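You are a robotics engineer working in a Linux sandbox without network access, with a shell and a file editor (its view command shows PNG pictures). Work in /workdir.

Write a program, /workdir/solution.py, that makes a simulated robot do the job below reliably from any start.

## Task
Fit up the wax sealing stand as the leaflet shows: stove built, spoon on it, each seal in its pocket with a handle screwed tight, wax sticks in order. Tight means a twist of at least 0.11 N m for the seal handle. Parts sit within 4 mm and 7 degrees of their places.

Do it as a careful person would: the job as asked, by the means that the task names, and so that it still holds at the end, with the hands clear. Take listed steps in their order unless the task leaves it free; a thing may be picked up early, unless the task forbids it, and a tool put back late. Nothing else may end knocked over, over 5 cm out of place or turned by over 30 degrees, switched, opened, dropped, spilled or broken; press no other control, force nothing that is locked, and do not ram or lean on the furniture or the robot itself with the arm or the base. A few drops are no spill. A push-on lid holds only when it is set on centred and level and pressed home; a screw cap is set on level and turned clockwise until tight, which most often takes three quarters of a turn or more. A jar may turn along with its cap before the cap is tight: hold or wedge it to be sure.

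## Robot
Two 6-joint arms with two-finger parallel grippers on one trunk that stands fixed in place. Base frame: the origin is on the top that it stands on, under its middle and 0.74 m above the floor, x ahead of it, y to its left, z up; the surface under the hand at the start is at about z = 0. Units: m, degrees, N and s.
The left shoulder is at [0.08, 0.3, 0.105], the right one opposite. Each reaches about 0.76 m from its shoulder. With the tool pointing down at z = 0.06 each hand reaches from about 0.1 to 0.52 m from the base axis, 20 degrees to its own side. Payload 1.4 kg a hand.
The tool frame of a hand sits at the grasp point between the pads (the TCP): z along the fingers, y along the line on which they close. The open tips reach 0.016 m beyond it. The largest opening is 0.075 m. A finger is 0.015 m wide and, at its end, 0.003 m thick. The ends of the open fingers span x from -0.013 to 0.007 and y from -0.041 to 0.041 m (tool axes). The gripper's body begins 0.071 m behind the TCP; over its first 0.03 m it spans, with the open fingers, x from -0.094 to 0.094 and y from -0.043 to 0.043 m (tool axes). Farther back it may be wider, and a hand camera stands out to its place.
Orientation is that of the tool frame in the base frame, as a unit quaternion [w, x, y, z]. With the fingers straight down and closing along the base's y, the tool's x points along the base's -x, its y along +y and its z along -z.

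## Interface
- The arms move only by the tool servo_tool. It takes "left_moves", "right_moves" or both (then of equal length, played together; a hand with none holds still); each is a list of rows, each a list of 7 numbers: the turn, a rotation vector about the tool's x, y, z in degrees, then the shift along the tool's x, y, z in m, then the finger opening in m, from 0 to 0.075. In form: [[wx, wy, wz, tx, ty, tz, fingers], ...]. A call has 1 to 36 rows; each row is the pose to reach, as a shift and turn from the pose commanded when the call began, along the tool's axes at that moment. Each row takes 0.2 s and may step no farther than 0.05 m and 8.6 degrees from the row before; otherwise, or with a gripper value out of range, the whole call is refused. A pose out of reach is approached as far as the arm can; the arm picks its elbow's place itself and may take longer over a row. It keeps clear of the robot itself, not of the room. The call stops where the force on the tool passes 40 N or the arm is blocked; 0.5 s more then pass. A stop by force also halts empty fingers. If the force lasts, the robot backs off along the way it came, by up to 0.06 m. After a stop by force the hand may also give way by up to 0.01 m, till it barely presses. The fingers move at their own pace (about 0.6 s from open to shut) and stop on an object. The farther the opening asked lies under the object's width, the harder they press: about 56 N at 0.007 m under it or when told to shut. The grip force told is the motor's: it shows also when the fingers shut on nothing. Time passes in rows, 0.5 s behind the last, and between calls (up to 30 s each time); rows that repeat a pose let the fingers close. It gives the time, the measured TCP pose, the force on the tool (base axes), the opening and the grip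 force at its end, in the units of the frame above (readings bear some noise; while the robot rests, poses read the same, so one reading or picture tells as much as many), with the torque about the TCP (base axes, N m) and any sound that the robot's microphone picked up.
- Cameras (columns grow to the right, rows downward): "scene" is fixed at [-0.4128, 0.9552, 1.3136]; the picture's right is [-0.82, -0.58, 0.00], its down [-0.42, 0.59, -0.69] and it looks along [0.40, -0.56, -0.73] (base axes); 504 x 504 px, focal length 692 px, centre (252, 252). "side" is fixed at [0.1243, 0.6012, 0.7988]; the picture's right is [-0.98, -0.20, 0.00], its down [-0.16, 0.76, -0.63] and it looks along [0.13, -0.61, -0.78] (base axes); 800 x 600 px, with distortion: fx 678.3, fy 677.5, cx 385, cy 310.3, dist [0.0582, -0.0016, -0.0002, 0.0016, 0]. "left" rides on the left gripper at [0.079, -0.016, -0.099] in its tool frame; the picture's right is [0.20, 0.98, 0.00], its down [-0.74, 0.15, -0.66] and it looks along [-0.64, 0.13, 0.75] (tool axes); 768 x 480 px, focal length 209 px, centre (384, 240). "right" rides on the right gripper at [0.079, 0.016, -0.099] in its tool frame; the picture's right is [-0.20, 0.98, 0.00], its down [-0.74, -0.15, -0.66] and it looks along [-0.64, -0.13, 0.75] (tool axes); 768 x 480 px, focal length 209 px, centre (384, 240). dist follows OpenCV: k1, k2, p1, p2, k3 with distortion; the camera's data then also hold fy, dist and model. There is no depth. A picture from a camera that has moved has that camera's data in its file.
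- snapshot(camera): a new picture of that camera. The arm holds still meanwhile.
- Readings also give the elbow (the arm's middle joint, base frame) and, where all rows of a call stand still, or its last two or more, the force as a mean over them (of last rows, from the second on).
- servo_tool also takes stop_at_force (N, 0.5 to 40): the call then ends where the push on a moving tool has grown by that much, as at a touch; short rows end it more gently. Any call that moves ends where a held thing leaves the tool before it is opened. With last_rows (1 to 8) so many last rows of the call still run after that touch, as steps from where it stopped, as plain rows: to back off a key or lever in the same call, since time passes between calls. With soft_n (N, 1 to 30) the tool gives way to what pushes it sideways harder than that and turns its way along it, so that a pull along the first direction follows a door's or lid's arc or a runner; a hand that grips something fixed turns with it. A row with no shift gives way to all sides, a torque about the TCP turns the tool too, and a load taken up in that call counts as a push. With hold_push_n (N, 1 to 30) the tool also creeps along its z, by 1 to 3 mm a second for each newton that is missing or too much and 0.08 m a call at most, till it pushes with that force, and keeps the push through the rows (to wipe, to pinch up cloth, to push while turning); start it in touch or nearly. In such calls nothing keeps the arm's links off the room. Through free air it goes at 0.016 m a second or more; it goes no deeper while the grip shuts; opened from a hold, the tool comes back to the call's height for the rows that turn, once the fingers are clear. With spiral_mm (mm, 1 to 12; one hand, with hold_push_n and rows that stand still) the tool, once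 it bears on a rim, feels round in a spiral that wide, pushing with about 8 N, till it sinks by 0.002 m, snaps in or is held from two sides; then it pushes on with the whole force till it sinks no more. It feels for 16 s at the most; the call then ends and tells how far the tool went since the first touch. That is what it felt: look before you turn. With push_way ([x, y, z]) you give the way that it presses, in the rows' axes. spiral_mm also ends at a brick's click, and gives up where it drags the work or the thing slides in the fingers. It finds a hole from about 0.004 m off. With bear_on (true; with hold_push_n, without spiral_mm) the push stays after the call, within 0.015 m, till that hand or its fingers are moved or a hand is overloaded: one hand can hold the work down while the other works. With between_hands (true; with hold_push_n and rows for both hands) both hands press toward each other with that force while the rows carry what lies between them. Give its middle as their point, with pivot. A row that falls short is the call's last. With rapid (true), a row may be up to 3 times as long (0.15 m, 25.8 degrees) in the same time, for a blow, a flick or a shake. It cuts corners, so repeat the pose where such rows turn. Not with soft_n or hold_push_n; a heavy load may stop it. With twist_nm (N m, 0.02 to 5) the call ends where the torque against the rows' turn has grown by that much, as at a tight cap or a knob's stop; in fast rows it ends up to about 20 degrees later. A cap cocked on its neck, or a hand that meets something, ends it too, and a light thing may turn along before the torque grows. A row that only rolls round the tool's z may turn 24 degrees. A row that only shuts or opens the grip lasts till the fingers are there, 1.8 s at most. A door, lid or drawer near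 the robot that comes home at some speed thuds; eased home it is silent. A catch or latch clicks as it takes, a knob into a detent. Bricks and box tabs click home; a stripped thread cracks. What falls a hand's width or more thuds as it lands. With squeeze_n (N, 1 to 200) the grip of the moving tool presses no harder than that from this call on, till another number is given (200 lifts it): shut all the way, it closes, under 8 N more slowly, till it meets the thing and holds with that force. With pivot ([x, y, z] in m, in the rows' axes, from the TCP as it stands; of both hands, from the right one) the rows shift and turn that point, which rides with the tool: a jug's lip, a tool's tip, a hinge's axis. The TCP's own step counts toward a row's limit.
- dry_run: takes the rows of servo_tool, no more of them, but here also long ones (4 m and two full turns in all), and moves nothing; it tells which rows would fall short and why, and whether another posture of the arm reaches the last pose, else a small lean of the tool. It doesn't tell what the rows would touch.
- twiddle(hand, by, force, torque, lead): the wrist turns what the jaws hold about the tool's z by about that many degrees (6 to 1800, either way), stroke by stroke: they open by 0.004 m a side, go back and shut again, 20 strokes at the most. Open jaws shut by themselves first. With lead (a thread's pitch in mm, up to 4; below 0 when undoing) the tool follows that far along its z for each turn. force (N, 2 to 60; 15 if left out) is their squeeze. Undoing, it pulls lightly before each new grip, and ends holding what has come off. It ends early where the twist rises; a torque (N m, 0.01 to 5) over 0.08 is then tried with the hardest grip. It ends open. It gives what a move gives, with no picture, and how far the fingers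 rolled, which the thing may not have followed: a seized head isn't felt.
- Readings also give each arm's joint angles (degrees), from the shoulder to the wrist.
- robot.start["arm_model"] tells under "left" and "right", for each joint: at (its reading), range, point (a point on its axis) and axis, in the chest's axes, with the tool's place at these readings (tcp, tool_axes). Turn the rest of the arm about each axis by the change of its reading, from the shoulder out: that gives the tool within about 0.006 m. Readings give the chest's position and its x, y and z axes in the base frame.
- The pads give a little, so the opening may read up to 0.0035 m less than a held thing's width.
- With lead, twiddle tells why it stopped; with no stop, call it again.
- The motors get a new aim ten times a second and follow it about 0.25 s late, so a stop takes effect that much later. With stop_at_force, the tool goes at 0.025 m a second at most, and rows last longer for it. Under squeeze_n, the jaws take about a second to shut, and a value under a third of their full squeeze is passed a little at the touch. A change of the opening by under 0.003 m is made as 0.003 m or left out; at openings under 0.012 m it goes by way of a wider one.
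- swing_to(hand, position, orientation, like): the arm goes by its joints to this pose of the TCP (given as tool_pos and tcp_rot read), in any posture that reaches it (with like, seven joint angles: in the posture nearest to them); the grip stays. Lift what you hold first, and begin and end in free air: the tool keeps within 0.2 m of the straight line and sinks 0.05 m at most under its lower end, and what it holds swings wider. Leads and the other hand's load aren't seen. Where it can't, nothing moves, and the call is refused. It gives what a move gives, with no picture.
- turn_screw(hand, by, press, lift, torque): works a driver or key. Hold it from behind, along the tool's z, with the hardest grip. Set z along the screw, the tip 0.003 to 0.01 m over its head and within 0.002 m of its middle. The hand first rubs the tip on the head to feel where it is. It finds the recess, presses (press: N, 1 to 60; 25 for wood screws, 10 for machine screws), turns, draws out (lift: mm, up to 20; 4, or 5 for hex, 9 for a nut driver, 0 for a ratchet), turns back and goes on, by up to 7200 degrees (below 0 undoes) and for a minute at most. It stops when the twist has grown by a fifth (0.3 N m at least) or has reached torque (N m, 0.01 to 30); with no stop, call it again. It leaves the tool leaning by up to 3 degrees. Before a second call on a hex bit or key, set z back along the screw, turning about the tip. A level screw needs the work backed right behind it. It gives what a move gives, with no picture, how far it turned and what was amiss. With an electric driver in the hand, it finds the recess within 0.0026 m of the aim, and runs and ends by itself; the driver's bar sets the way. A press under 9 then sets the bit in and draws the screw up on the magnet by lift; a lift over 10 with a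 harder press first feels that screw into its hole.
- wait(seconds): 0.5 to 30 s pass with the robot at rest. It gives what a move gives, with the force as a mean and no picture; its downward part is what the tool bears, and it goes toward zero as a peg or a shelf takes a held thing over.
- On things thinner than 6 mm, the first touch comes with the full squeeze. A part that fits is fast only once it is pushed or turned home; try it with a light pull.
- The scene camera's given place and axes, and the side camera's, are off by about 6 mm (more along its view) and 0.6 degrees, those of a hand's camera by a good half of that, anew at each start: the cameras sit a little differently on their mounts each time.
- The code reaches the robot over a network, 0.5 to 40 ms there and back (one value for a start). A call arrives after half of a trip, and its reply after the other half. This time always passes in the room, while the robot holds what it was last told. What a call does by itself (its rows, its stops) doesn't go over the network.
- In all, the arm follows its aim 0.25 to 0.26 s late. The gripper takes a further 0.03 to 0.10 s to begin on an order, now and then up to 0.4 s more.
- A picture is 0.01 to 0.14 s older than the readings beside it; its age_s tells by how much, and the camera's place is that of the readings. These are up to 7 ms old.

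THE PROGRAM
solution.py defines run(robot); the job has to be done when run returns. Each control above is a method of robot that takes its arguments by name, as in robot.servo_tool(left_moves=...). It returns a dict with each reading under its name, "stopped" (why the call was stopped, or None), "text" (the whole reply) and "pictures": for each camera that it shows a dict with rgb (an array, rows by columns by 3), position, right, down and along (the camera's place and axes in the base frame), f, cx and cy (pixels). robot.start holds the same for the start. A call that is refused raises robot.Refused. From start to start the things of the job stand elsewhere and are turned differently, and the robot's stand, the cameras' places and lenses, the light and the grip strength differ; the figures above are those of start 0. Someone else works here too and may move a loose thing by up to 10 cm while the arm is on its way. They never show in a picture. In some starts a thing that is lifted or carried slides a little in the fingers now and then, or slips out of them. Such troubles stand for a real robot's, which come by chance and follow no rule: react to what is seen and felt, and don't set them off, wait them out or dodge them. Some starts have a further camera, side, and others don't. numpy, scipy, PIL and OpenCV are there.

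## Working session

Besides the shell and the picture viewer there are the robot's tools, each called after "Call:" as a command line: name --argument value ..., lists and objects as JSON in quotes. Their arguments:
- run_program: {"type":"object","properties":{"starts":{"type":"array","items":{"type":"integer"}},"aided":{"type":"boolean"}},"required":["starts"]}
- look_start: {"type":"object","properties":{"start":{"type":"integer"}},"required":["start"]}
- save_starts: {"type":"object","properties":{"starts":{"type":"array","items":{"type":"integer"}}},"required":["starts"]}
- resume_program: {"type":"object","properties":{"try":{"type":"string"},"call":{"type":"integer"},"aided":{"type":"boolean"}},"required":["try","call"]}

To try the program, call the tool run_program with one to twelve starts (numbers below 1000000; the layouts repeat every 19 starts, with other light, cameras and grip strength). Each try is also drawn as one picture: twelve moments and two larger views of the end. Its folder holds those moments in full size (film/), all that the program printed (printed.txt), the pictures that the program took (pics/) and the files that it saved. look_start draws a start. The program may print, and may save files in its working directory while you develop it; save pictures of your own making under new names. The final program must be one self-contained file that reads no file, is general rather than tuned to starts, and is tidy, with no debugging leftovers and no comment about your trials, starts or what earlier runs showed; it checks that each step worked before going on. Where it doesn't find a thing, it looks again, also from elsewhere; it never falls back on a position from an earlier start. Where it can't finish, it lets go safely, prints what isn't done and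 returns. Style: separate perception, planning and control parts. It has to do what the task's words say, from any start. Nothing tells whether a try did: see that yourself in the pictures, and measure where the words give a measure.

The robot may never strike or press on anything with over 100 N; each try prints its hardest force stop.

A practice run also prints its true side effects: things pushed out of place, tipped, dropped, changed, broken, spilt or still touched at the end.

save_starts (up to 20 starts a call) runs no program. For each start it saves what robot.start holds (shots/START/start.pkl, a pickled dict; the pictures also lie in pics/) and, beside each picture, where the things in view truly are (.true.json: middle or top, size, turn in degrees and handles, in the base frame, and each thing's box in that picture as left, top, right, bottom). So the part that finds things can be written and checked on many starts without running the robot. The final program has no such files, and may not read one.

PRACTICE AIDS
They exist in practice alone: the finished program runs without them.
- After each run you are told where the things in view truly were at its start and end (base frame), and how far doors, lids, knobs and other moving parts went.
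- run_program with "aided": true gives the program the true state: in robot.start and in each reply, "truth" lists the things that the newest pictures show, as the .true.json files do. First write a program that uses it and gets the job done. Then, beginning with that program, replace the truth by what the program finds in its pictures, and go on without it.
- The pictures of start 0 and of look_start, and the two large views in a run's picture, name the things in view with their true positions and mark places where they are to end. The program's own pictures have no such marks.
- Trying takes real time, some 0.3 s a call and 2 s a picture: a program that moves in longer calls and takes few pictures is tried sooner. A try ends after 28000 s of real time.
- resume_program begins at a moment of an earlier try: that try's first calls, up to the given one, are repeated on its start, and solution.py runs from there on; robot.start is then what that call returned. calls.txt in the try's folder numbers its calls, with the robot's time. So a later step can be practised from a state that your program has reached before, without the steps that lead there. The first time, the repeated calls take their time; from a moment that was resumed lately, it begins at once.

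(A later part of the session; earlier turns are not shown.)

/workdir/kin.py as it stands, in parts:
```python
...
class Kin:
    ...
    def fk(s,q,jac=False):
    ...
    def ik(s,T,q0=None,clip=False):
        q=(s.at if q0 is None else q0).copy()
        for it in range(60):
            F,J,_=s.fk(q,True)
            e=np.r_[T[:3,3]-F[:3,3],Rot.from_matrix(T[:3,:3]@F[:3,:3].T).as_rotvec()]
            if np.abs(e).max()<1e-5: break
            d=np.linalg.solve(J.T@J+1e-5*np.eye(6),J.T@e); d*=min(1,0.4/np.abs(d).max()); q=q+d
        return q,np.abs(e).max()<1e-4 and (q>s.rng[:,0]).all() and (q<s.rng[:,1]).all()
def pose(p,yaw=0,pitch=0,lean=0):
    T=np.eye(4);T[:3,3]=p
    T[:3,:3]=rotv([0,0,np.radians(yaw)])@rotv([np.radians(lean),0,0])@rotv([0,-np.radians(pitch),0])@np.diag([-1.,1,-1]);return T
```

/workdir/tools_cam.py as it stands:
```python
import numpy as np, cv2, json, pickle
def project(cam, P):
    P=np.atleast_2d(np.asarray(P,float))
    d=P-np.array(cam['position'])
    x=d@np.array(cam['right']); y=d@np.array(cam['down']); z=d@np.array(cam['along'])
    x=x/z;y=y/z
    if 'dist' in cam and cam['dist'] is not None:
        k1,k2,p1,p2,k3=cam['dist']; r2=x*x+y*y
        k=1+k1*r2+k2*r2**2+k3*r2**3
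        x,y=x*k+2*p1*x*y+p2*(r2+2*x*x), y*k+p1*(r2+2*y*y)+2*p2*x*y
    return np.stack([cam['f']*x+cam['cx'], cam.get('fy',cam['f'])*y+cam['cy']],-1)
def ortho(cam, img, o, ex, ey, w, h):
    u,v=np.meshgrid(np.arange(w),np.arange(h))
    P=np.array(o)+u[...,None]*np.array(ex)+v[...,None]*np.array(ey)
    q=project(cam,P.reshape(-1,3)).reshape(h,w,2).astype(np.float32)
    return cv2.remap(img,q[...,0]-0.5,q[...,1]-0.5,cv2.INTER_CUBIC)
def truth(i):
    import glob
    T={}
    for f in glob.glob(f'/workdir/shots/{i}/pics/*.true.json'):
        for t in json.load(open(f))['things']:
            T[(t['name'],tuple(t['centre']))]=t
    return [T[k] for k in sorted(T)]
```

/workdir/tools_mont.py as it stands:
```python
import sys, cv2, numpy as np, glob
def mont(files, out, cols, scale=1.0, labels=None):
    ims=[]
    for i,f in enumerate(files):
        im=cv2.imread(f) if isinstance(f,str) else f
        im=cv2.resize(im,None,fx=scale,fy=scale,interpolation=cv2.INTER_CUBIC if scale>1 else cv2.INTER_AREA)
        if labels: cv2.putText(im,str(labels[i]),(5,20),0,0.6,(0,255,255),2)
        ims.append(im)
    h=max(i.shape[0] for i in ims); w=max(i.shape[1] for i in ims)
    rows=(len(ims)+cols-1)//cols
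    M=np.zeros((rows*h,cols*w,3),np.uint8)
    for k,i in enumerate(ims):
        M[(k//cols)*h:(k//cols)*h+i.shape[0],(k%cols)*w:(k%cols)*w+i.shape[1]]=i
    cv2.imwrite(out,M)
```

```bash
cd /workdir; python3 -c "
from tools_mont import *
import glob
f=sorted(glob.glob('runs/003_start0/pics/0*_left.png'))[1:]+sorted(glob.glob('runs/003_start0/pics/0*_right.png'))[1:]
print(f)
mont([f[i] for i in [2,3,6,8,11,13]],'tmp/m.png',2,1.0,[2,3,6,8,11,13])
"
```

```text
['runs/003_start0/pics/002_left.png', 'runs/003_start0/pics/004_left.png', 'runs/003_start0/pics/006_left.png', 'runs/003_start0/pics/009_left.png', 'runs/003_start0/pics/011_left.png', 'runs/003_start0/pics/013_left.png', 'runs/003_start0/pics/015_left.png', 'runs/003_start0/pics/018_left.png', 'runs/003_start0/pics/020_left.png', 'runs/003_start0/pics/022_left.png', 'runs/003_start0/pics/025_right.png', 'runs/003_start0/pics/027_right.png', 'runs/003_start0/pics/029_right.png', 'runs/003_start0/pics/031_right.png', 'runs/003_start0/pics/034_right.png', 'runs/003_start0/pics/036_right.png', 'runs/003_start0/pics/038_right.png', 'runs/003_start0/pics/041_right.png', 'runs/003_start0/pics/043_right.png']
```

View /workdir/tmp/m.png

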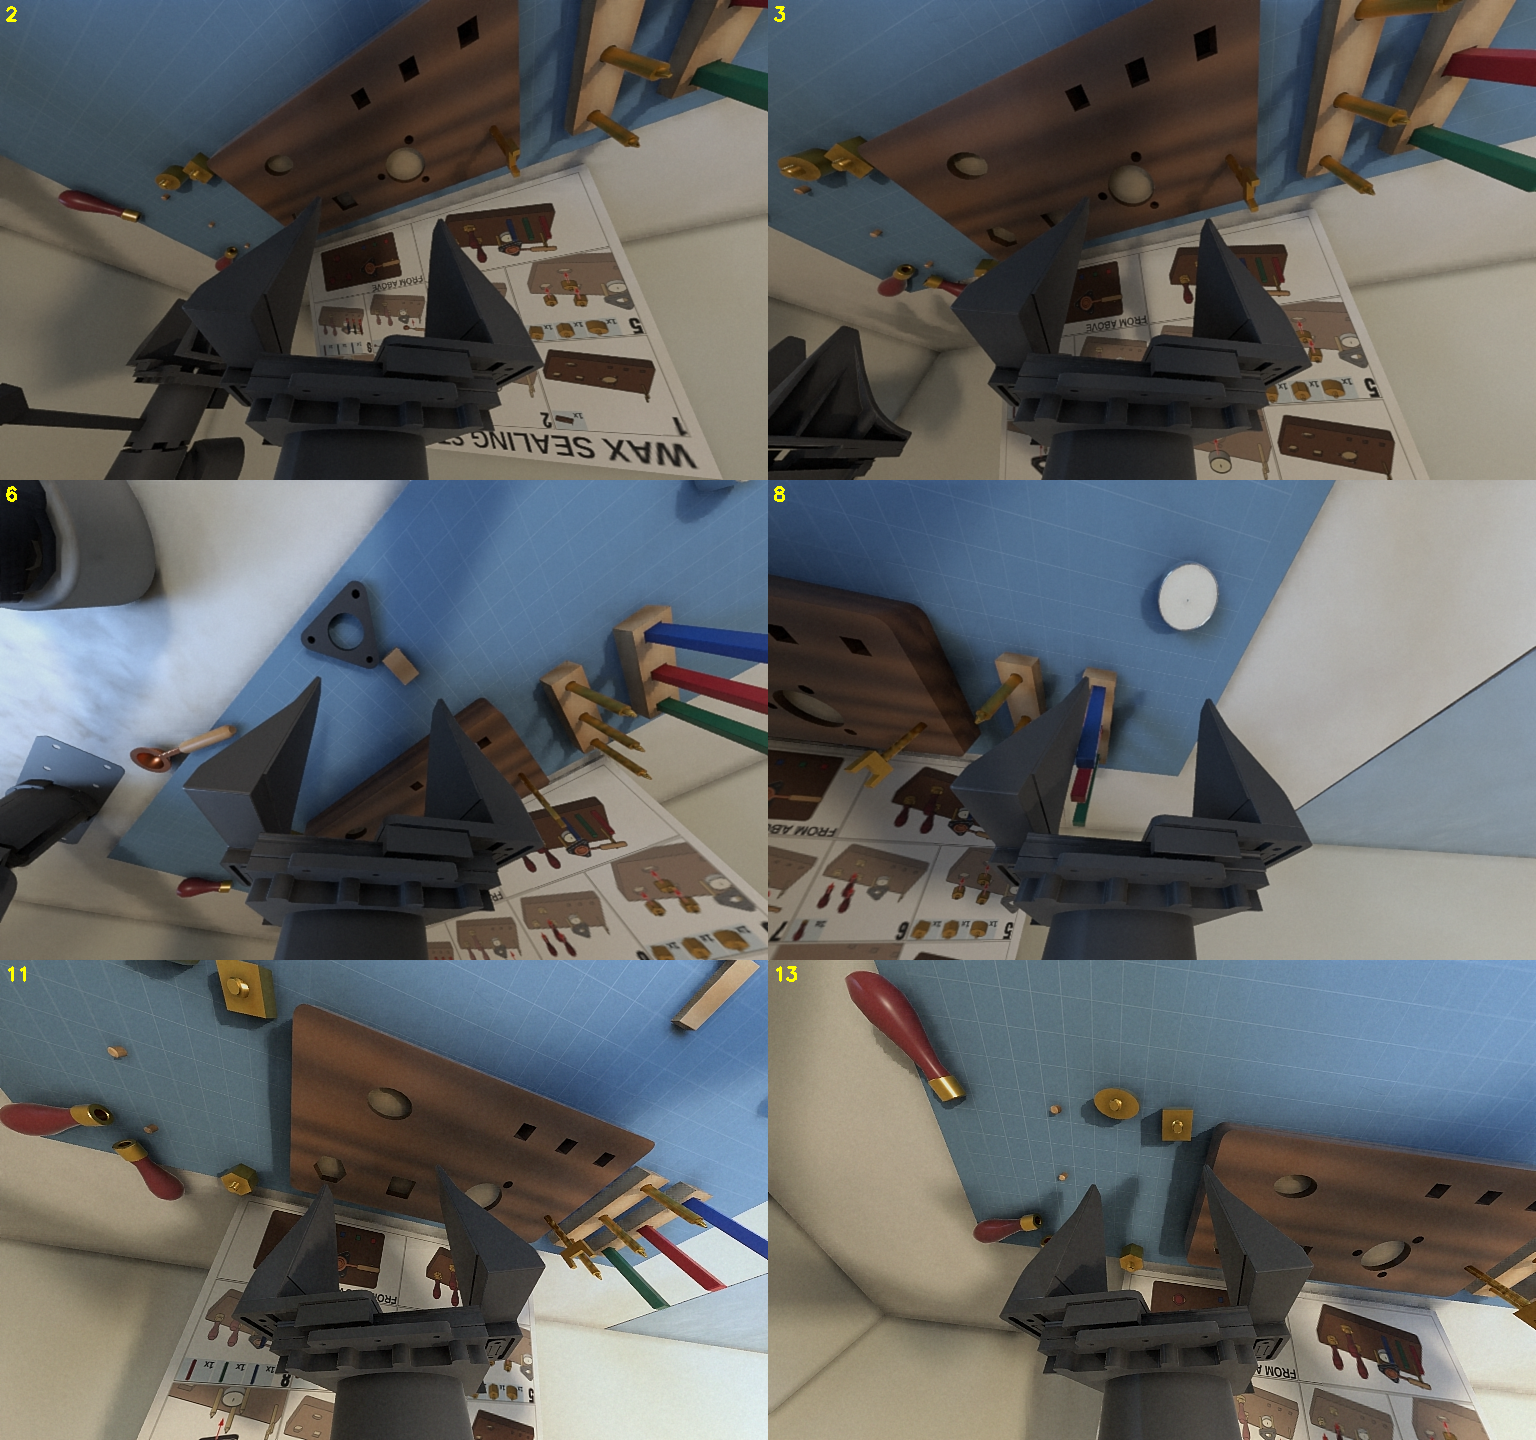

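```bash
cd /workdir; python3 - <<'E'
from tools_cam import *
from tools_mont import *
L=pickle.load(open('runs/003_start0/log.pkl','rb'))
print(L[3][1]['pictures']['left'].keys(), L[3][1]['taken'], L[3][1]['truth'][:2] if isinstance(L[3][1]['truth'],list) else type(L[3][1]['truth']))
ims=[]
for i in [3,4,11,13]:
    h,r=L[i]; c=r['pictures'][h]
    im=ortho(c,c['rgb'][...,::-1],[0.46,0.2,0.009],[0,-0.0006,0],[-0.0006,0,0],900,500)
    im=np.clip(im.astype(float)*1.5,0,255).astype(np.uint8)
    ims.append(im)
mont(ims,'tmp/m.png',2,1.0,[3,4,11,13])
E
```

```text
dict_keys(['position', 'right', 'down', 'along', 'f', 'cx', 'cy', 'age_s', 'rgb'])  [{'name': 'tea light', 'centre': [0.249, 0.32, 0.016], 'size': [0.038, 0.038, 0.014], 'yaw': -78.0, 'tilt': 0, 'foot_top_z': [0.009, 0.024]}, {'name': 'stove leg', 'centre': [0.327, 0.19, 0.044], 'size': [0.008, 0.008, 0.069], 'yaw': -90.0, 'tilt': 0, 'foot_top_z': [0.009, 0.078]}]
```

View /workdir/tmp/m.png

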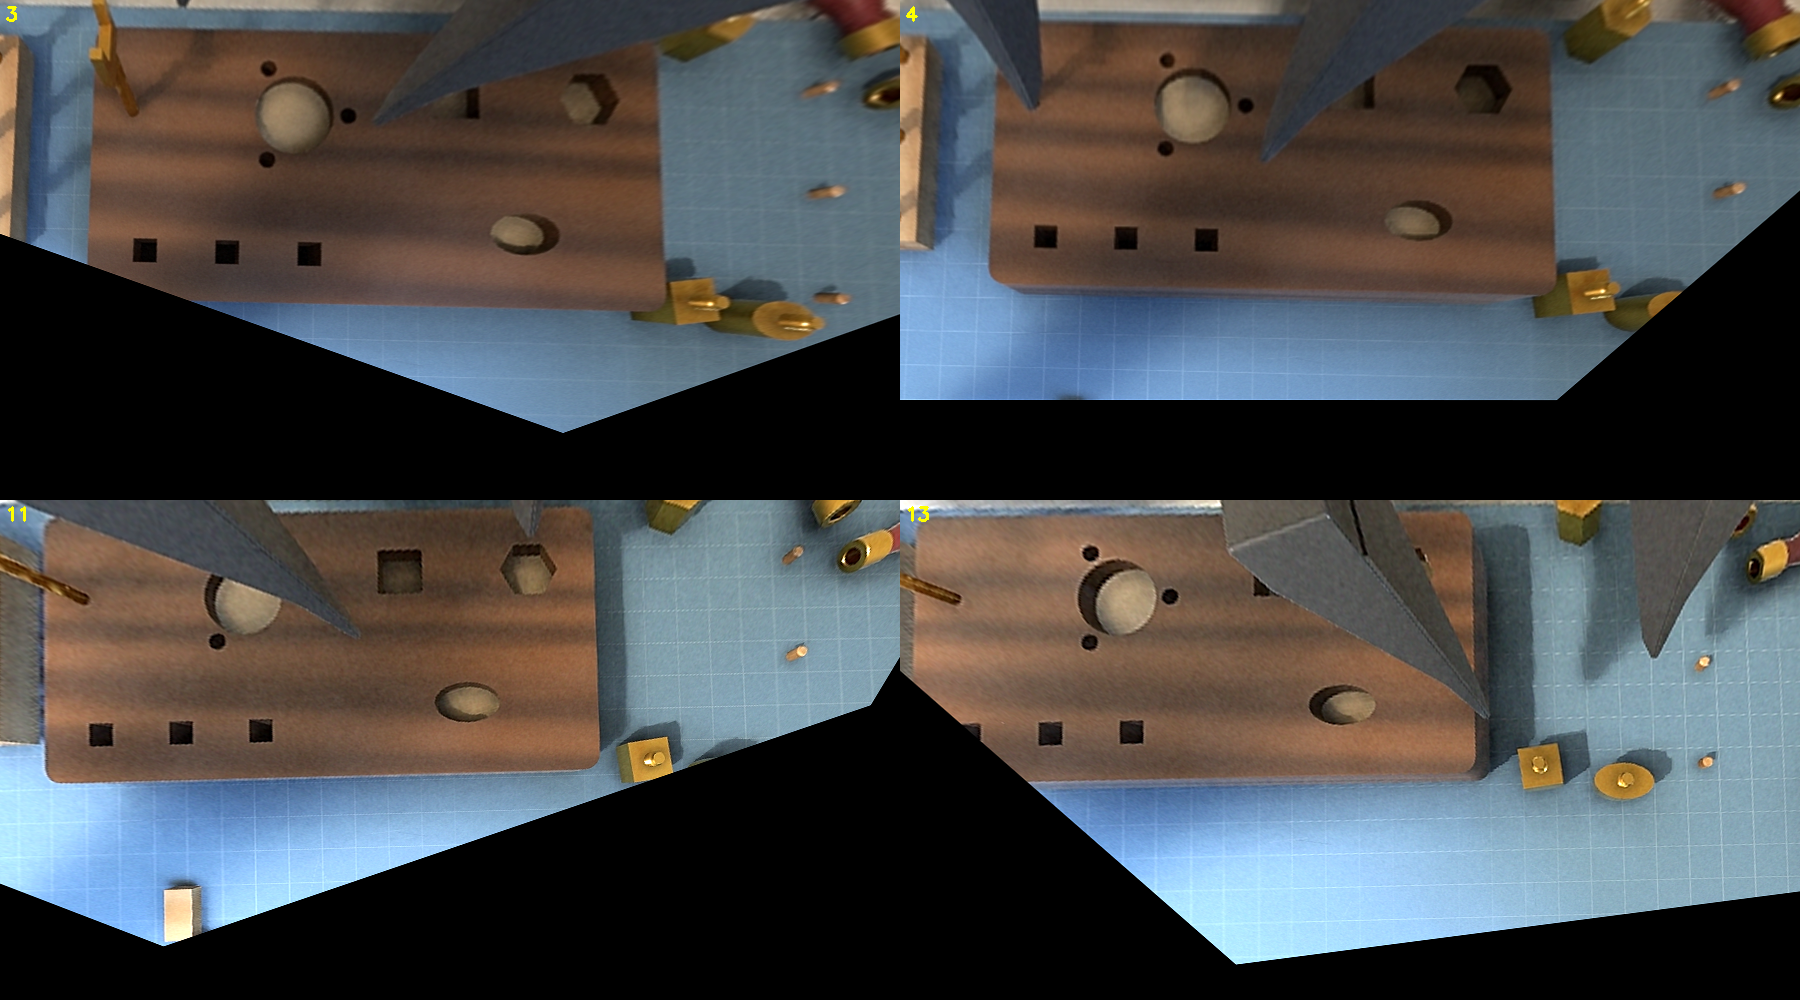

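```bash
cd /workdir; cat > ba.py <<'E'
import numpy as np, cv2, pickle
from scipy.spatial.transform import Rotation as Rot
from scipy.optimize import least_squares
from scipy.ndimage import map_coordinates
def rotv(v): return Rot.from_rotvec(v).as_matrix()
def camT(c):
    T=np.eye(4);T[:3,:3]=Rot.from_matrix(np.array([c['right'],c['down'],c['along']]).T).as_matrix();T[:3,3]=c['position'];return T
def proj(T,P,f=208.7):
    d=(P-T[:3,3])@T[:3,:3]
    z=np.maximum(d[:,2],1e-3)
    return np.stack([f*d[:,0]/z+383.5,f*d[:,1]/z+239.5],-1),d[:,2]
def pert(T,x):
    U=T.copy();U[:3,:3]=rotv(x[3:6])@T[:3,:3];U[:3,3]=T[:3,3]+x[:3];return U
def poly(V,n):
    V=np.array(V);P=[];Tn=[]
    for a,b in zip(V,np.roll(V,-1,0)):
        s=np.linspace(0.2,0.8,n)[:,None];P.append(a+(b-a)*s);Tn.append(np.tile((b-a)/np.linalg.norm(b-a),(n,1)))
    return np.vstack(P),np.vstack(Tn)
def ell(c,a,b,n):
    t=np.arange(n)*2*np.pi/n;P=np.stack([c[0]+a*np.cos(t),c[1]+b*np.sin(t)],1);T=np.stack([-a*np.sin(t),b*np.cos(t)],1);return P,T/np.linalg.norm(T,axis=1)[:,None]
M0=dict(z=.039,cx=.025,cy=.040,cr=.0195,lr=.026,hr=.0043,sqx=.035,sqy=-.036,sq=.0115,hx=.035,hy=-.103,hxr=.015,ox=-.034,oy=-.07,oa=.0105,ob=.017,kx=-.045,ky=.074,kd=.04,kh=.006,W=.068,L=.14,gx=0.,gy=0.,g=.02,d1x=0.,d1y=0.,d2x=0.,d2y=0.)
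def model(m):
    F=[ell((m['cx'],m['cy']),m['cr'],m['cr'],30)]
    for k,a in enumerate((-90,30,150)):
        dx,dy=[(0,0),(m['d1x'],m['d1y']),(m['d2x'],m['d2y'])][k]
        F.append(ell((m['cx']+dx+m['lr']*np.cos(np.radians(a)),m['cy']+dy+m['lr']*np.sin(np.radians(a))),m['hr'],m['hr'],12))
    sq=np.array([[1,1],[-1,1],[-1,-1],[1,-1.]])
    F.append(poly(sq*m['sq']+[m['sqx'],m['sqy']],6))
    a=np.radians(30+60*np.arange(6));F.append(poly(np.stack([np.cos(a),np.sin(a)],1)*m['hxr']+[m['hx'],m['hy']],4))
    F.append(ell((m['ox'],m['oy']),m['oa'],m['ob'],24))
    for k in (-1,0,1): F.append(poly(sq*m['kh']+[m['kx'],m['ky']+k*m['kd']],4))
    V=sq*[m['W'],m['L']];P=[];Tn=[]
    for a,b in zip(V,np.roll(V,-1,0)):
        n=int(np.linalg.norm(b-a)/0.01+.5) if 0 else (14 if abs(a[1]-b[1])<1e-6 else 28)
        s=np.linspace(0.1,0.9,n)[:,None];P.append(a+(b-a)*s);Tn.append(np.tile((b-a)/np.linalg.norm(b-a),(n,1)))
    F.append((np.vstack(P),np.vstack(Tn)))
    P=np.vstack([f[0] for f in F]);Tn=np.vstack([f[1] for f in F]);ids=np.concatenate([[i]*len(f[0]) for i,f in enumerate(F)])
    return np.c_[P,np.full(len(P),m['z'])],np.c_[Tn,np.zeros(len(P))],ids
def gridpts(m):
    I=np.arange(-12,6);J=np.arange(-20,22);P=[];T=[]
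    for i in I:
        for j in J:
            P.append([m['gx']+i*m['g'],m['gy']+(j+.5)*m['g'],.009]);T.append([0,1,0])
            P.append([m['gx']+(i+.5)*m['g'],m['gy']+j*m['g'],.009]);T.append([1,0,0])
    return np.array(P),np.array(T,float)
def logimg(rgb): return np.log(cv2.GaussianBlur(rgb.astype(np.float32),(0,0),0.6)+8)
def normals(T,P,Tn):
    u,z=proj(T,P);v,_=proj(T,P+Tn*1e-4);t=(v-u);sc=np.linalg.norm(t,axis=1)/1e-4;t/=np.linalg.norm(t,axis=1)[:,None]+1e-12
    ok=(z>0.03)&(u[:,0]>8)&(u[:,0]<760)&(u[:,1]>8)&(u[:,1]<472)
    return u,t,np.stack([-t[:,1],t[:,0]],1),ok,sc
def profiles(img,u,t,n,r,tl):
    s=np.arange(-r-1,r+1.01,0.5);out=0
    for a in tl:
        q=u[:,None]+n[:,None]*s[None,:,None]+(t*np.reshape(a,(-1,1)))[:,None]
        q=q.astype(np.float32);out=out+cv2.remap(img,q[...,0],q[...,1],cv2.INTER_LINEAR,borderMode=cv2.BORDER_REPLICATE)
    return s,out/len(tl)
def peak(s,g):
    k=np.clip(g.argmax(1),1,g.shape[1]-2);i=np.arange(len(g));a,b,c=g[i,k-1],g[i,k],g[i,k+1]
    d=0.5*(a-c)/np.minimum(a-2*b+c,-1e-9);return s[k]+np.clip(d,-1,1)*0.5,b,(b>=a)&(b>=c)
def gripmask(rgb):
    m=np.zeros(rgb.shape[:2],np.uint8);return m
E
cat > ba_run.py <<'E'
from ba import *
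import sys
L=pickle.load(open('runs/003_start0/log.pkl','rb'))
S=np.array([.357,-.01,0])
GM={'left':[[318,192],[326,200],[305,345],[378,330],[424,330],[432,220],[442,214],[548,365],[505,400],[490,480],[240,480],[180,305]]}
GM['right']=[[326,220],[335,230],[343,330],[380,330],[450,345],[436,205],[442,200],[548,305],[515,400],[480,480],[270,480],[228,355]]
views=[]
for i,(h,r) in enumerate(L):
    c=r['pictures'][h];T=camT(c);T[:3,3]-=S
    gm=np.zeros((480,768),np.uint8);cv2.fillPoly(gm,[np.array(GM[h])],1);gm=cv2.dilate(gm,np.ones((9,9)))
    I=logimg(c['rgb']);blue=cv2.erode(((I[...,2]-I[...,0])>0.15).astype(np.uint8),np.ones((7,7)))
    views.append(dict(i=i,h=h,T0=T,T=T.copy(),I=I,gm=gm,blue=blue,rgb=c['rgb'],r=r))
m=dict(M0)
def obs_stand(v,r):
    P,Tn,ids=model(m);u,t,n,ok,_=normals(v['T'],P,Tn);ui=np.clip(u.round().astype(int),0,[767,479]);ok&=v['gm'][ui[:,1],ui[:,0]]==0
    ok&=proj(v['T'],P)[1]<0.3
    # outer edges only where the side is hidden
    out=np.stack([Tn[:,1],-Tn[:,0]],1);ok&=(ids<10)|(((v['T'][:2,3]-P[:,:2])*out).sum(1)<0)
    s,pr=profiles(v['I'],u,t,n,r,[-.7,0,.7]);g=np.linalg.norm(pr[:,2:]-pr[:,:-2],axis=2);d,b,good=peak(s[1:-1],g)
    ok&=good&(b>0.12);return np.where(ok)[0],(u+n*d[:,None])[ok],n[ok]
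def obs_grid(v,r):
    P,Tn=gridpts(m);u,t,n,ok,sc=normals(v['T'],P,Tn);ui=np.clip(u.round().astype(int),0,[767,479]);ok&=(v['gm'][ui[:,1],ui[:,0]]==0)&(v['blue'][ui[:,1],ui[:,0]]>0)
    ok&=(proj(v['T'],P)[1]<0.3)
    s,pr=profiles(v['I'][...,:2].mean(2),u,t,n,r+1.5,[sc*a for a in np.linspace(-.007,.007,9)])
    g=pr[:,4:-4]-0.5*(pr[:,:-8]+pr[:,8:]);d,b,good=peak(s[4:-4],g);ok&=good&(b>0.012)&(b<.2)
    return np.where(ok)[0],(u+n*d[:,None])[ok],n[ok]
def res(T,P,o): return ((proj(T,P[o[0]])[0]-o[1])*o[2]).sum(1)
use=[]
for v in views:
    P=model(m)[0]
    best=None
    for dx in (-.004,0,.004):
      for dy in (-.004,0,.004):
        v['T']=pert(v['T0'],np.array([dx,dy,0,0,0,0]))
        for r in (5,4,3,2,2):
            o=obs_stand(v,r)
            if len(o[0])<30: break
            T=v['T'];x=least_squares(lambda x:np.r_[res(pert(T,x),P,o),x[:3]/.004,x[3:]/.02],np.zeros(6),loss='cauchy',f_scale=1).x;v['T']=pert(T,x)
        else:
            sc=(np.abs(res(v['T'],P,o))<1).sum()
            if best is None or sc>best[0]: best=(sc,v['T'],len(o[0]))
    if best and best[0]>70: v['T']=best[1];use.append(v);print(v['i'],best[0],best[2])
keys=[k for k in m if k not in('W','L')]
for it in range(7):
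    if it==2:
        for key in ('gx','gy'):
            sc=[]
            for g in np.arange(0,.02,.001):
                m[key]=g;sc.append(sum(len(obs_grid(v,1.5)[0]) for v in use))
            m[key]=np.argmax(sc)*.001;print(key,sc)
    O=[(obs_stand(v,2),obs_grid(v,3 if it<4 else 2) if it>=2 else None) for v in use]
    x0=np.array([m[k] for k in keys])
    def f(x):
        mm=dict(m);mm.update(zip(keys,x0+x[:len(keys)]));P=model(mm)[0];G=gridpts(mm)[0];R=[x[:len(keys)]/.01]
        for k,(v,o) in enumerate(zip(use,O)):
            T=pert(v['T'],x[len(keys)+6*k:][:6]);R.append(res(T,P,o[0]))
            if o[1]: R.append(res(T,G,o[1]))
        return np.concatenate(R)
    sol=least_squares(f,np.zeros(len(keys)+6*len(use)),loss='cauchy',f_scale=.5,x_scale=1e-3,max_nfev=12);x=sol.x
    m.update(zip(keys,x0+x[:len(keys)]))
    for k,v in enumerate(use): v['T']=pert(v['T'],x[len(keys)+6*k:][:6])
    print(it,np.median(np.abs(sol.fun)),len(sol.fun))
print({k:round(float(x)*1000,2) for k,x in m.items()})
for v,o in zip(use,O):
    h=v['h'];r=v['r'];Tt=np.eye(4);Tt[:3,3]=np.array(r[h+'_tool_pos'])-S if h+'_tool_pos' in r else 0
    D=np.linalg.inv(v['T0'])@v['T'];tcp=np.linalg.inv(v['T0'])
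    print(v['i'],h,len(o[0][0]),len(o[1][0]),'dpos',((v['T'][:3,3]-v['T0'][:3,3])*1e3).round(1),'rot base',Rot.from_matrix(v['T'][:3,:3]@v['T0'][:3,:3].T).as_rotvec(degrees=True).round(2))
pickle.dump((m,[(v['i'],v['T']) for v in use]),open('tmp/ba.pkl','wb'))
E
time python3 ba_run.py
```

```text
1 128 187
2 126 172
3 105 152
4 121 172
5 99 139
10 145 207
11 124 148
12 142 200
13 115 133
16 154 170
18 142 159
0 0.14271652315814468 1877
1 0.14128850486290387 1980
gx [1336, 1286, 1297, 1284, 1272, 1286, 1279, 1329, 1626, 2451, 2613, 2102, 1460, 1323, 1342, 1340, 1347, 1338, 1368, 1335]
gy [2613, 2575, 2056, 1650, 1611, 1580, 1578, 1574, 1578, 1562, 1566, 1558, 1578, 1592, 1603, 1602, 1620, 1652, 1856, 2476]
2 0.13518469798076568 4617
3 0.1269275938350434 4618
4 0.12548992279580568 4617
5 0.12395112857983878 4608
6 0.12526585297371412 4607
{'z': 38.85, 'cx': 25.07, 'cy': 40.07, 'cr': 19.3, 'lr': 26.55, 'hr': 3.52, 'sqx': 36.11, 'sqy': -39.94, 'sq': 11.07, 'hx': 36.07, 'hy': -105.98, 'hxr': 14.64, 'ox': -31.86, 'oy': -72.81, 'oa': 10.07, 'ob': 16.44, 'kx': -43.83, 'ky': 72.24, 'kd': 40.04, 'kh': 5.46, 'W': 68.0, 'L': 140.0, 'gx': 10.02, 'gy': -0.02, 'g': 20.0, 'd1x': 0.15, 'd1y': -0.02, 'd2x': 0.28, 'd2y': 0.04}
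1 left 195 207 dpos [-0.7 -3.6 -5.4] rot base [ 0.04 -2.2   1.73]
2 left 193 203 dpos [-1.4 -4.7 -5.1] rot base [-0.18 -2.03  1.71]
3 left 180 68 dpos [ 1.   1.1 -6.3] rot base [-2.02 -1.5   1.38]
4 left 186 253 dpos [-0.3 -2.4 -7.9] rot base [ 0.34 -2.47  1.3 ]
5 left 136 390 dpos [-1.6 -5.6 -9.2] rot base [-0.08 -3.02  1.83]
10 right 210 307 dpos [-9.8  4.1  2.7] rot base [-0.32 -0.57 -1.59]
11 right 174 249 dpos [-9.   3.4  2.6] rot base [-0.62 -0.66 -1.57]
12 right 210 161 dpos [-10.2   3.1   1.7] rot base [-0.33 -0.5  -1.79]
13 right 134 298 dpos [-7.4  6.2  2.7] rot base [-0.69 -1.11 -1.26]
16 right 176 276 dpos [-5.7  4.9  2.3] rot base [-0.67 -1.17 -1.47]
18 right 160 214 dpos [-7.   5.6  2.6] rot base [-0.48 -0.88 -1.4 ]
real	0m36.341s
user	0m44.321s
sys	0m0.164s
```

```bash
cd /workdir
cat > dev.py <<'E'
import pickle, time
class Logged:
    def __init__(s,robot): s._r=robot; s.log=[('start',{},robot.start)]; s.start=robot.start; s.Refused=robot.Refused
    def __getattr__(s,n):
        f=getattr(s._r,n)
        def g(**k):
            r=f(**k); s.log.append((n,k,r)); return r
        return g
    def save(s): pickle.dump(s.log,open('log.pkl','wb'))
E
cat > solution.py <<'E'
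import sys; sys.path.insert(0,'/workdir')
from kin import *
from dev import Logged
def meas(r,h):
    T=np.eye(4);T[:3,3]=r[h+'_tool_pos'];T[:3,:3]=Rot.from_quat(r[h+'_tcp_rot'],scalar_first=True).as_matrix();return T
def run(robot):
    robot=Logged(robot); H=('left','right')
    cmd={h:meas(robot.start,h) for h in H}
    K={h:Kin(robot.start['arm_model'][h]) for h in H}
    rec=[]
    def go(Ts,hold=0,nmin=1):
        n=nmin;Ds={}
        for h in H:
            D=np.linalg.inv(cmd[h])@Ts[h]; w=Rot.from_matrix(D[:3,:3]).as_rotvec(degrees=True);Ds[h]=(w,D[:3,3])
            n=int(max(n,np.ceil(np.linalg.norm(D[:3,3])/0.025),np.ceil(np.linalg.norm(w)/6)))
        a={}
        for h in H:
            w,t=Ds[h];rows=[[float(x) for x in (*(w*k/n),*(t*k/n),.075)] for k in range(1,n+1)]; a[h+'_moves']=rows+[rows[-1]]*hold; cmd[h]=Ts[h]
        r=robot.servo_tool(**a); rec.append((dict(Ts),r))
    go(dict(cmd),3)
    rng=np.random.default_rng(0)
    for base in [(0.33,0.25,0.16,0,10),(0.38,0.1,0.15,-30,25)]:
        x,y,z,yaw,p=base
        T={'left':pose([x,y,z],yaw,p),'right':pose([x,-y-0.06,z-0.03],-yaw,p)}
        go(T); go(T,5)
        q={h:K[h].ik(T[h])[0] for h in H}
        s=np.array([1,1,1,1,1,1.])
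        for d in list(np.arange(0.25,2.6,0.25))+list(np.arange(2.25,-2.6,-0.25))+list(np.arange(-2.25,0.1,0.25)):
            go({h:K[h].fk(q[h]+np.radians(d*np.array([1,1,-1,1.5,1.5,1.5]))) for h in H})
        for k in range(12):
            d=rng.normal(size=6)*1.5
            go({h:K[h].fk(q[h]+np.radians(d)) for h in H})
    pickle.dump(rec,open('rec.pkl','wb')); robot.save()
E
```

```text
(no output)
```

Call:
run_program --starts '[0,1]'

```text
start 0: the program ran to its end; ended at 88 s after 109 calls; force stops 0; side effects: none; picture: runs/004_start0/film.png
truly, at the start (base frame, m): tea light middle [0.249, 0.32, 0.016], turned -78.0 degrees; stove leg middle [0.327, 0.19, 0.044], turned -90.0 degrees; stove leg middle [0.372, 0.19, 0.044], turned -90.0 degrees; stove leg middle [0.417, 0.19, 0.044], turned -90.0 degrees; stove plate middle [0.158, 0.071, 0.013], turned -123.0 degrees; melting spoon middle [0.125, -0.116, 0.011], turned -111.0 degrees; square seal middle [0.294, -0.182, 0.023], turned 8.0 degrees; hexagon seal middle [0.448, -0.206, 0.023], turned 130.0 degrees; oval seal middle [0.285, -0.228, 0.023], turned 86.0 degrees; sealing wax stick middle [0.372, 0.255, 0.054], turned -90.0 degrees; sealing wax stick middle [0.417, 0.255, 0.054], turned -90.0 degrees; sealing wax stick middle [0.327, 0.255, 0.054], turned -90.0 degrees; seal handle middle [0.424, -0.344, 0.02], turned 30.0 degrees; seal handle middle [0.47, -0.294, 0.016], turned -48.0 degrees; seal handle middle [0.265, -0.371, 0.02], turned -54.0 degrees; sealing stand middle [0.357, -0.01, 0.051], turned -90.0 degrees
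truly, at the end (base frame, m): tea light middle [0.249, 0.32, 0.016], turned -78.0 degrees; stove leg middle [0.327, 0.19, 0.044], turned -90.0 degrees; stove leg middle [0.372, 0.19, 0.044], turned -90.0 degrees; stove leg middle [0.417, 0.19, 0.044], turned -90.0 degrees; stove plate middle [0.158, 0.071, 0.013], turned -123.0 degrees; melting spoon middle [0.125, -0.116, 0.011], turned -111.0 degrees; square seal middle [0.294, -0.182, 0.023], turned 8.0 degrees; hexagon seal middle [0.448, -0.206, 0.023], turned 130.0 degrees; oval seal middle [0.285, -0.228, 0.023], turned 86.0 degrees; sealing wax stick middle [0.372, 0.255, 0.054], turned -90.0 degrees; sealing wax stick middle [0.417, 0.255, 0.054], turned -90.0 degrees; sealing wax stick middle [0.327, 0.255, 0.054], turned -90.0 degrees; seal handle middle [0.424, -0.344, 0.02], turned 30.0 degrees; seal handle middle [0.47, -0.294, 0.016], turned -48.0 degrees; seal handle middle [0.265, -0.371, 0.02], turned -54.0 degrees; sealing stand middle [0.357, -0.01, 0.051], turned -90.0 degrees

start 1: the program ran to its end; ended at 88 s after 109 calls; force stops 0; side effects: none; picture: runs/004_start1/film.png
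truly, at the start (base frame, m): tea light middle [0.244, 0.298, 0.016], turned 16.0 degrees; stove leg middle [0.377, 0.24, 0.044], turned -90.0 degrees; stove leg middle [0.422, 0.24, 0.044], turned -90.0 degrees; stove leg middle [0.467, 0.24, 0.044], turned -90.0 degrees; stove plate middle [0.169, 0.055, 0.011], turned -57.0 degrees; melting spoon middle [0.286, 0.18, 0.016], turned 105.0 degrees; square seal middle [0.492, -0.175, 0.023], turned -112.0 degrees; hexagon seal middle [0.357, -0.14, 0.023], turned -150.0 degrees; oval seal middle [0.309, -0.152, 0.023], turned 70.0 degrees; sealing wax stick middle [0.422, 0.305, 0.054], turned -90.0 degrees; sealing wax stick middle [0.467, 0.305, 0.054], turned -90.0 degrees; sealing wax stick middle [0.377, 0.305, 0.054], turned -90.0 degrees; seal handle middle [0.398, -0.285, 0.021], turned -71.0 degrees; seal handle middle [0.366, -0.186, 0.021], turned 148.0 degrees; seal handle middle [0.324, -0.204, 0.021], turned -70.0 degrees; sealing stand middle [0.407, 0.04, 0.051], turned -90.0 degrees
truly, at the end (base frame, m): tea light middle [0.244, 0.298, 0.016], turned 16.0 degrees; stove leg middle [0.377, 0.24, 0.044], turned -90.0 degrees; stove leg middle [0.422, 0.24, 0.044], turned -90.0 degrees; stove leg middle [0.467, 0.24, 0.044], turned -90.0 degrees; stove plate middle [0.169, 0.055, 0.011], turned -57.0 degrees; melting spoon middle [0.286, 0.18, 0.016], turned 105.0 degrees; square seal middle [0.492, -0.175, 0.023], turned -112.0 degrees; hexagon seal middle [0.357, -0.14, 0.023], turned -150.0 degrees; oval seal middle [0.309, -0.152, 0.023], turned 70.0 degrees; sealing wax stick middle [0.422, 0.305, 0.054], turned -90.0 degrees; sealing wax stick middle [0.467, 0.305, 0.054], turned -90.0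 degrees; sealing wax stick middle [0.377, 0.305, 0.054], turned -90.0 degrees; seal handle middle [0.398, -0.285, 0.021], turned -71.0 degrees; seal handle middle [0.366, -0.186, 0.021], turned 148.0 degrees; seal handle middle [0.324, -0.204, 0.021], turned -70.0 degrees; sealing stand middle [0.407, 0.04, 0.051], turned -90.0 degrees
```

```bash
cd /workdir; python3 -c "import matplotlib" ; ls -la --time-style=full-iso runs/004_start0 runs/004_start1 | grep -E "solution|rec"; python3 - <<'E'
from kin import *
np.set_printoptions(linewidth=200,suppress=True,precision=2)
for run in ['004_start0']:
  rec=pickle.load(open(f'runs/{run}/rec.pkl','rb')); st=pickle.load(open(f'runs/{run}/log.pkl','rb'))[0][2]
  for h in ['left']:
    K=Kin(st['arm_model'][h])
    for i,(T,r) in enumerate(rec[:58]):
        qc=np.degrees(K.ik(T[h])[0]); qm=np.array(r[h+'_joint angles'])[[0,1,3,4,5,6]]
        F=K.fk(np.radians(qm))
        print(i,r['time_s'],qc,qm,qm-qc,(F[:3,3]-r[h+'_tool_pos'])*1e3)
E
```

```text
-rw-r--r-- 1 agent agent  248222 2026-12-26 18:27:26.033944811 +0000 rec.pkl
-rw-r--r-- 1 agent agent    1606 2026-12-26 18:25:28.714394026 +0000 solution.py
-rw-r--r-- 1 agent agent  247982 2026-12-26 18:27:20.612472152 +0000 rec.pkl
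-rw-r--r-- 1 agent agent    1606 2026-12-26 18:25:25.697907123 +0000 solution.py
0 1.4 [ 0.53 23.94 76.24 79.36 89.2   0.87] [ 0.6 23.9 76.3 79.2 89.2  0.8] [ 0.07 -0.04  0.06 -0.16 -0.   -0.07] [ 0.4  -0.08 -0.11]
1 2.8 [ 9.97  1.4  94.29 74.46 91.72  9.81] [ 9.8  2.4 93.2 75.5 90.7  8.8] [-0.17  1.   -1.09  1.04 -1.02 -1.01] [ 0.05 -0.25  0.05]
2 4.5 [ 9.97  1.4  94.29 74.46 91.72  9.81] [ 9.8  2.1 93.8 75.1 91.1  9.4] [-0.17  0.7  -0.49  0.64 -0.62 -0.41] [-0.41  0.07 -0.14]
3 5.2 [10.22  1.65 94.04 74.84 92.1  10.19] [ 9.9  2.2 93.7 75.1 91.2  9.6] [-0.32  0.55 -0.34  0.26 -0.9  -0.59] [ 0.01 -0.25 -0.06]
4 6.0 [10.47  1.9  93.79 75.21 92.47 10.56] [10.3  2.2 93.7 75.1 91.7 10.1] [-0.17  0.3  -0.09 -0.11 -0.77 -0.46] [ 0.1  -0.09 -0.09]
5 6.7 [10.72  2.15 93.54 75.59 92.85 10.94] [10.3  2.2 93.7 75.1 91.9 10.2] [-0.42  0.05  0.16 -0.49 -0.95 -0.74] [0.21 0.11 0.  ]
6 7.4 [10.97  2.4  93.29 75.96 93.22 11.31] [10.5  2.2 93.7 75.1 92.3 10.4] [-0.47 -0.2   0.41 -0.86 -0.92 -0.91] [ 0.24 -0.05 -0.01]
7 8.2 [11.22  2.65 93.04 76.34 93.6  11.69] [11.   2.2 93.7 75.7 92.7 10.9] [-0.22 -0.45  0.66 -0.64 -0.9  -0.79] [-0.1  -0.26 -0.05]
8 9.2 [11.47  2.9  92.79 76.71 93.97 12.06] [11.1  2.2 93.7 75.8 93.2 11.3] [-0.37 -0.7   0.91 -0.91 -0.77 -0.76] [-0.13 -0.02 -0.04]
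9 9.9 [11.72  3.15 92.54 77.09 94.35 12.44] [11.3  2.3 93.7 76.2 93.6 11.6] [-0.42 -0.85  1.16 -0.89 -0.75 -0.84] [-0.17  0.27 -0.02]
10 10.8 [11.97  3.4  92.29 77.46 94.72 12.81] [11.5  2.5 93.6 76.6 93.8 12. ] [-0.47 -0.9   1.31 -0.86 -0.92 -0.81] [ 0.34 -0.06 -0.2 ]
11 11.7 [12.22  3.65 92.04 77.84 95.1  13.19] [11.8  2.7 93.5 76.9 94.1 12.5] [-0.42 -0.95  1.46 -0.94 -1.   -0.69] [-0.06 -0.03 -0.39]
12 12.5 [12.47  3.9  91.79 78.21 95.47 13.56] [12.2  2.9 93.  77.3 94.5 12.9] [-0.27 -1.    1.21 -0.91 -0.97 -0.66] [-0.07 -0.2   0.2 ]
13 13.2 [12.22  3.65 92.04 77.84 95.1  13.19] [12.2  3.  93.  77.4 94.5 12.9] [-0.02 -0.65  0.96 -0.44 -0.6  -0.29] [ 0.1  -0.13 -0.01]
14 13.9 [11.97  3.4  92.29 77.46 94.72 12.81] [12.1  3.  93.  77.4 94.5 12.9] [ 0.13 -0.4   0.71 -0.06 -0.22  0.09] [ 0.1  -0.07 -0.11]
15 14.6 [11.72  3.15 92.54 77.09 94.35 12.44] [11.9  3.  93.  77.4 94.4 12.9] [ 0.18 -0.15  0.46  0.31  0.05  0.46] [-0.18  0.06 -0.01]
16 15.4 [11.47  2.9  92.79 76.71 93.97 12.06] [11.8  3.  93.  77.3 94.4 12.7] [0.33 0.1  0.21 0.59 0.43 0.64] [ 0.03  0.29 -0.03]
17 16.1 [11.22  2.65 93.04 76.34 93.6  11.69] [11.6  2.9 93.  77.  94.3 12.3] [ 0.38  0.25 -0.04  0.66  0.7   0.61] [-0.    0.09  0.34]
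18 16.8 [10.97  2.4  93.29 75.96 93.22 11.31] [11.4  2.9 93.  76.7 94.2 12. ] [ 0.43  0.5  -0.29  0.74  0.98  0.69] [ 0.37 -0.29  0.18]
19 17.5 [10.72  2.15 93.54 75.59 92.85 10.94] [11.1  2.9 93.1 76.6 93.7 11.6] [ 0.38  0.75 -0.44  1.01  0.85  0.66] [-0.49 -0.02  0.14]
20 18.4 [10.47  1.9  93.79 75.21 92.47 10.56] [10.8  2.9 93.2 75.8 93.3 11.2] [ 0.33  1.   -0.59  0.59  0.83  0.64] [ 0.23 -0.03  0.17]
21 19.4 [10.22  1.65 94.04 74.84 92.1  10.19] [10.5  2.6 93.6 75.4 92.9 10.9] [ 0.28  0.95 -0.44  0.56  0.8   0.71] [-0.27  0.18 -0.04]
22 20.1 [ 9.97  1.4  94.29 74.46 91.72  9.81] [10.3  2.4 93.7 75.2 92.4 10.6] [ 0.33  1.   -0.59  0.74  0.68  0.79] [-0.36 -0.43  0.01]
23 20.8 [ 9.72  1.15 94.54 74.09 91.35  9.44] [10.   2.  94.  74.9 92.2 10.2] [ 0.28  0.85 -0.54  0.81  0.85  0.76] [-0.1  -0.05 -0.22]
24 21.6 [ 9.47  0.9  94.79 73.71 90.97  9.06] [ 9.9  1.7 94.3 74.5 92.   9.9] [ 0.43  0.8  -0.49  0.79  1.03  0.84] [0.   0.03 0.01]
25 22.3 [ 9.22  0.65 95.04 73.34 90.6   8.69] [ 9.5  1.7 94.4 74.3 91.5  9.4] [ 0.28  1.05 -0.64  0.96  0.9   0.71] [-0.23 -0.21 -0.31]
26 23.1 [ 8.97  0.4  95.29 72.96 90.22  8.31] [ 9.5  1.5 94.6 73.7 91.3  9.2] [ 0.53  1.1  -0.69  0.74  1.08  0.89] [-0.11 -0.2  -0.09]
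27 23.8 [ 8.72  0.15 95.54 72.59 89.85  7.94] [ 9.1  0.9 95.  73.3 90.8  8.8] [ 0.38  0.75 -0.54  0.71  0.95  0.86] [-0.13  0.13  0.08]
28 24.6 [ 8.47 -0.1  95.79 72.21 89.47  7.56] [ 8.7  0.8 95.2 72.9 90.2  8. ] [ 0.23  0.9  -0.59  0.69  0.73  0.44] [-0.31 -0.01 -0.2 ]
29 25.3 [ 8.22 -0.35 96.04 71.84 89.1   7.19] [ 8.5  0.6 95.5 72.5 89.9  7.6] [ 0.28  0.95 -0.54  0.66  0.8   0.41] [ 0.34  0.43 -0.08]
30 26.0 [ 7.97 -0.6  96.29 71.46 88.72  6.81] [ 8.3  0.4 95.6 72.3 89.6  7.3] [ 0.33  1.   -0.69  0.84  0.88  0.49] [-0.13 -0.09  0.02]
31 26.9 [ 7.72 -0.85 96.54 71.09 88.35  6.44] [ 8.1  0.2 95.8 71.9 89.4  7.1] [ 0.38  1.05 -0.74  0.81  1.05  0.66] [-0.08  0.23 -0.11]
32 27.7 [ 7.47 -1.1  96.79 70.71 87.97  6.06] [ 8.  -0.1 95.9 71.6 89.1  6.9] [ 0.53  1.   -0.89  0.89  1.13  0.84] [-0.   -0.08  0.37]
33 28.4 [ 7.72 -0.85 96.54 71.09 88.35  6.44] [ 8.  -0.1 96.  71.5 89.1  6.8] [ 0.28  0.75 -0.54  0.41  0.75  0.36] [ 0.06 -0.01 -0.07]
34 29.1 [ 7.97 -0.6  96.29 71.46 88.72  6.81] [ 8.  -0.1 95.9 71.6 89.1  6.8] [ 0.03  0.5  -0.39  0.14  0.38 -0.01] [0.1  0.1  0.37]
35 29.8 [ 8.22 -0.35 96.04 71.84 89.1   7.19] [ 8.1 -0.1 95.9 71.6 89.2  6.9] [-0.12  0.25 -0.14 -0.24  0.1  -0.29] [0.16 0.23 0.46]
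36 30.7 [ 8.47 -0.1  95.79 72.21 89.47  7.56] [ 8.3  0.  95.9 71.6 89.2  7. ] [-0.17  0.1   0.11 -0.61 -0.27 -0.56] [ 0.18 -0.32 -0.19]
37 31.4 [ 8.72  0.15 95.54 72.59 89.85  7.94] [ 8.3  0.  95.9 71.6 89.3  7.1] [-0.42 -0.15  0.36 -0.99 -0.55 -0.84] [ 0.33 -0.01 -0.2 ]
38 32.1 [ 8.97  0.4  95.29 72.96 90.22  8.31] [ 8.6  0.  95.9 72.2 89.5  7.5] [-0.37 -0.4   0.61 -0.76 -0.72 -0.81] [-0.37 -0.11 -0.2 ]
39 32.8 [ 9.22  0.65 95.04 73.34 90.6   8.69] [ 8.8  0.  95.9 72.6 89.7  7.9] [-0.42 -0.65  0.86 -0.74 -0.9  -0.79] [-0.24  0.17 -0.26]
40 33.7 [ 9.47  0.9  94.79 73.71 90.97  9.06] [ 9.2  0.3 95.7 73.1 90.2  8.2] [-0.27 -0.6   0.91 -0.61 -0.77 -0.86] [ 0.15 -0.14 -0.28]
41 34.4 [ 9.72  1.15 94.54 74.09 91.35  9.44] [ 9.3  0.5 95.6 73.3 90.4  8.7] [-0.42 -0.65  1.06 -0.79 -0.95 -0.74] [ 0.26 -0.28 -0.45]
42 35.1 [ 9.97  1.4  94.29 74.46 91.72  9.81] [ 9.6  0.5 95.6 73.4 90.9  9.3] [-0.37 -0.9   1.31 -1.06 -0.82 -0.51] [ 0.02  0.06 -0.28]
43 35.8 [10.16  1.2  95.25 74.62 90.92 10.36] [ 9.9  0.6 95.6 73.7 91.   9.8] [-0.26 -0.6   0.35 -0.92  0.08 -0.56] [ 0.14  0.06 -0.43]
44 36.6 [11.92  2.82 93.24 72.57 90.79  9.88] [11.7  2.1 94.1 73.6 90.9  9.9] [-0.22 -0.72  0.86  1.03  0.11  0.02] [0.01 0.03 0.22]
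45 37.5 [ 6.48  1.07 92.42 73.37 90.9   9.34] [ 6.8  2.2 93.7 73.5 91.   9.8] [0.32 1.13 1.28 0.13 0.1  0.46] [ 0.28 -0.31 -0.19]
46 38.6 [10.58  2.96 94.1  76.51 90.72 10.34] [10.2  2.2 93.8 75.3 90.9  9.8] [-0.38 -0.76 -0.3  -1.21  0.18 -0.54] [ 0.38 -0.06  0.36]
47 39.3 [11.32  1.54 93.18 73.08 91.03 10.14] [10.8  2.2 93.8 74.5 90.9  9.8] [-0.52  0.66  0.62  1.42 -0.13 -0.34] [-0.25 -0.   -0.01]
48 40.1 [ 8.45  1.08 94.05 75.28 92.04 10.35] [ 8.8  2.1 93.8 74.  91.3  9.8] [ 0.35  1.02 -0.25 -1.28 -0.74 -0.55] [ 0.16 -0.17  0.2 ]
49 40.8 [ 8.99  1.2  95.47 76.7  89.83 12.08] [ 9.   2.2 94.3 75.6 90.9 11. ] [ 0.01  1.   -1.17 -1.1   1.07 -1.08] [ 0.07 -0.16 -0.2 ]
50 41.5 [11.99  2.57 94.69 73.99 93.91 12.75] [11.5  2.2 94.4 74.8 92.3 12. ] [-0.49 -0.37 -0.29  0.81 -1.61 -0.75] [-0.07 -0.42 -0.13]
51 42.2 [12.67  3.37 94.83 72.65 91.71 10.8 ] [12.3  2.8 94.4 73.4 92.7 11.6] [-0.37 -0.57 -0.43  0.75  0.99  0.8 ] [ 0.09  0.21 -0.16]
52 43.1 [ 8.03  1.99 94.94 75.51 89.94  8.82] [ 8.3  2.8 94.6 74.  91.   9.7] [ 0.27  0.81 -0.34 -1.51  1.06  0.88] [ 0.1   0.09 -0.08]
53 43.8 [ 9.31 -0.36 96.9  73.72 92.21  9.43] [ 8.6  0.8 96.2 74.1 91.1  9.5] [-0.71  1.16 -0.7   0.38 -1.11  0.07] [ 0.06  0.01 -0.18]
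54 44.7 [12.34  3.38 95.24 71.16 91.8  10.84] [12.1  2.3 96.1 71.9 91.4 10. ] [-0.24 -1.08  0.86  0.74 -0.4  -0.84] [ 0.07  0.1  -0.07]
55 46.5 [32.18  9.68 89.26 56.08 90.92  1.97] [31.9  8.6 90.9 57.  90.9  2.9] [-0.28 -1.08  1.64  0.92 -0.02  0.93] [ 0.08  0.12 -0.06]
56 48.3 [32.18  9.68 89.26 56.08 90.92  1.97] [31.9  8.7 90.8 56.9 90.9  2.6] [-0.28 -0.98  1.54  0.82 -0.02  0.63] [-0.07  0.46 -0.43]
57 49.0 [32.43  9.93 89.01 56.45 91.29  2.35] [32.   8.7 90.8 56.8 90.9  2.6] [-0.43 -1.23  1.79  0.35 -0.39  0.25] [-0.26 -0.2  -0.44]Traceback (most recent call last):
  File "<string>", line 1, in <module>
    import matplotlib
ModuleNotFoundError: No module named 'matplotlib'
```

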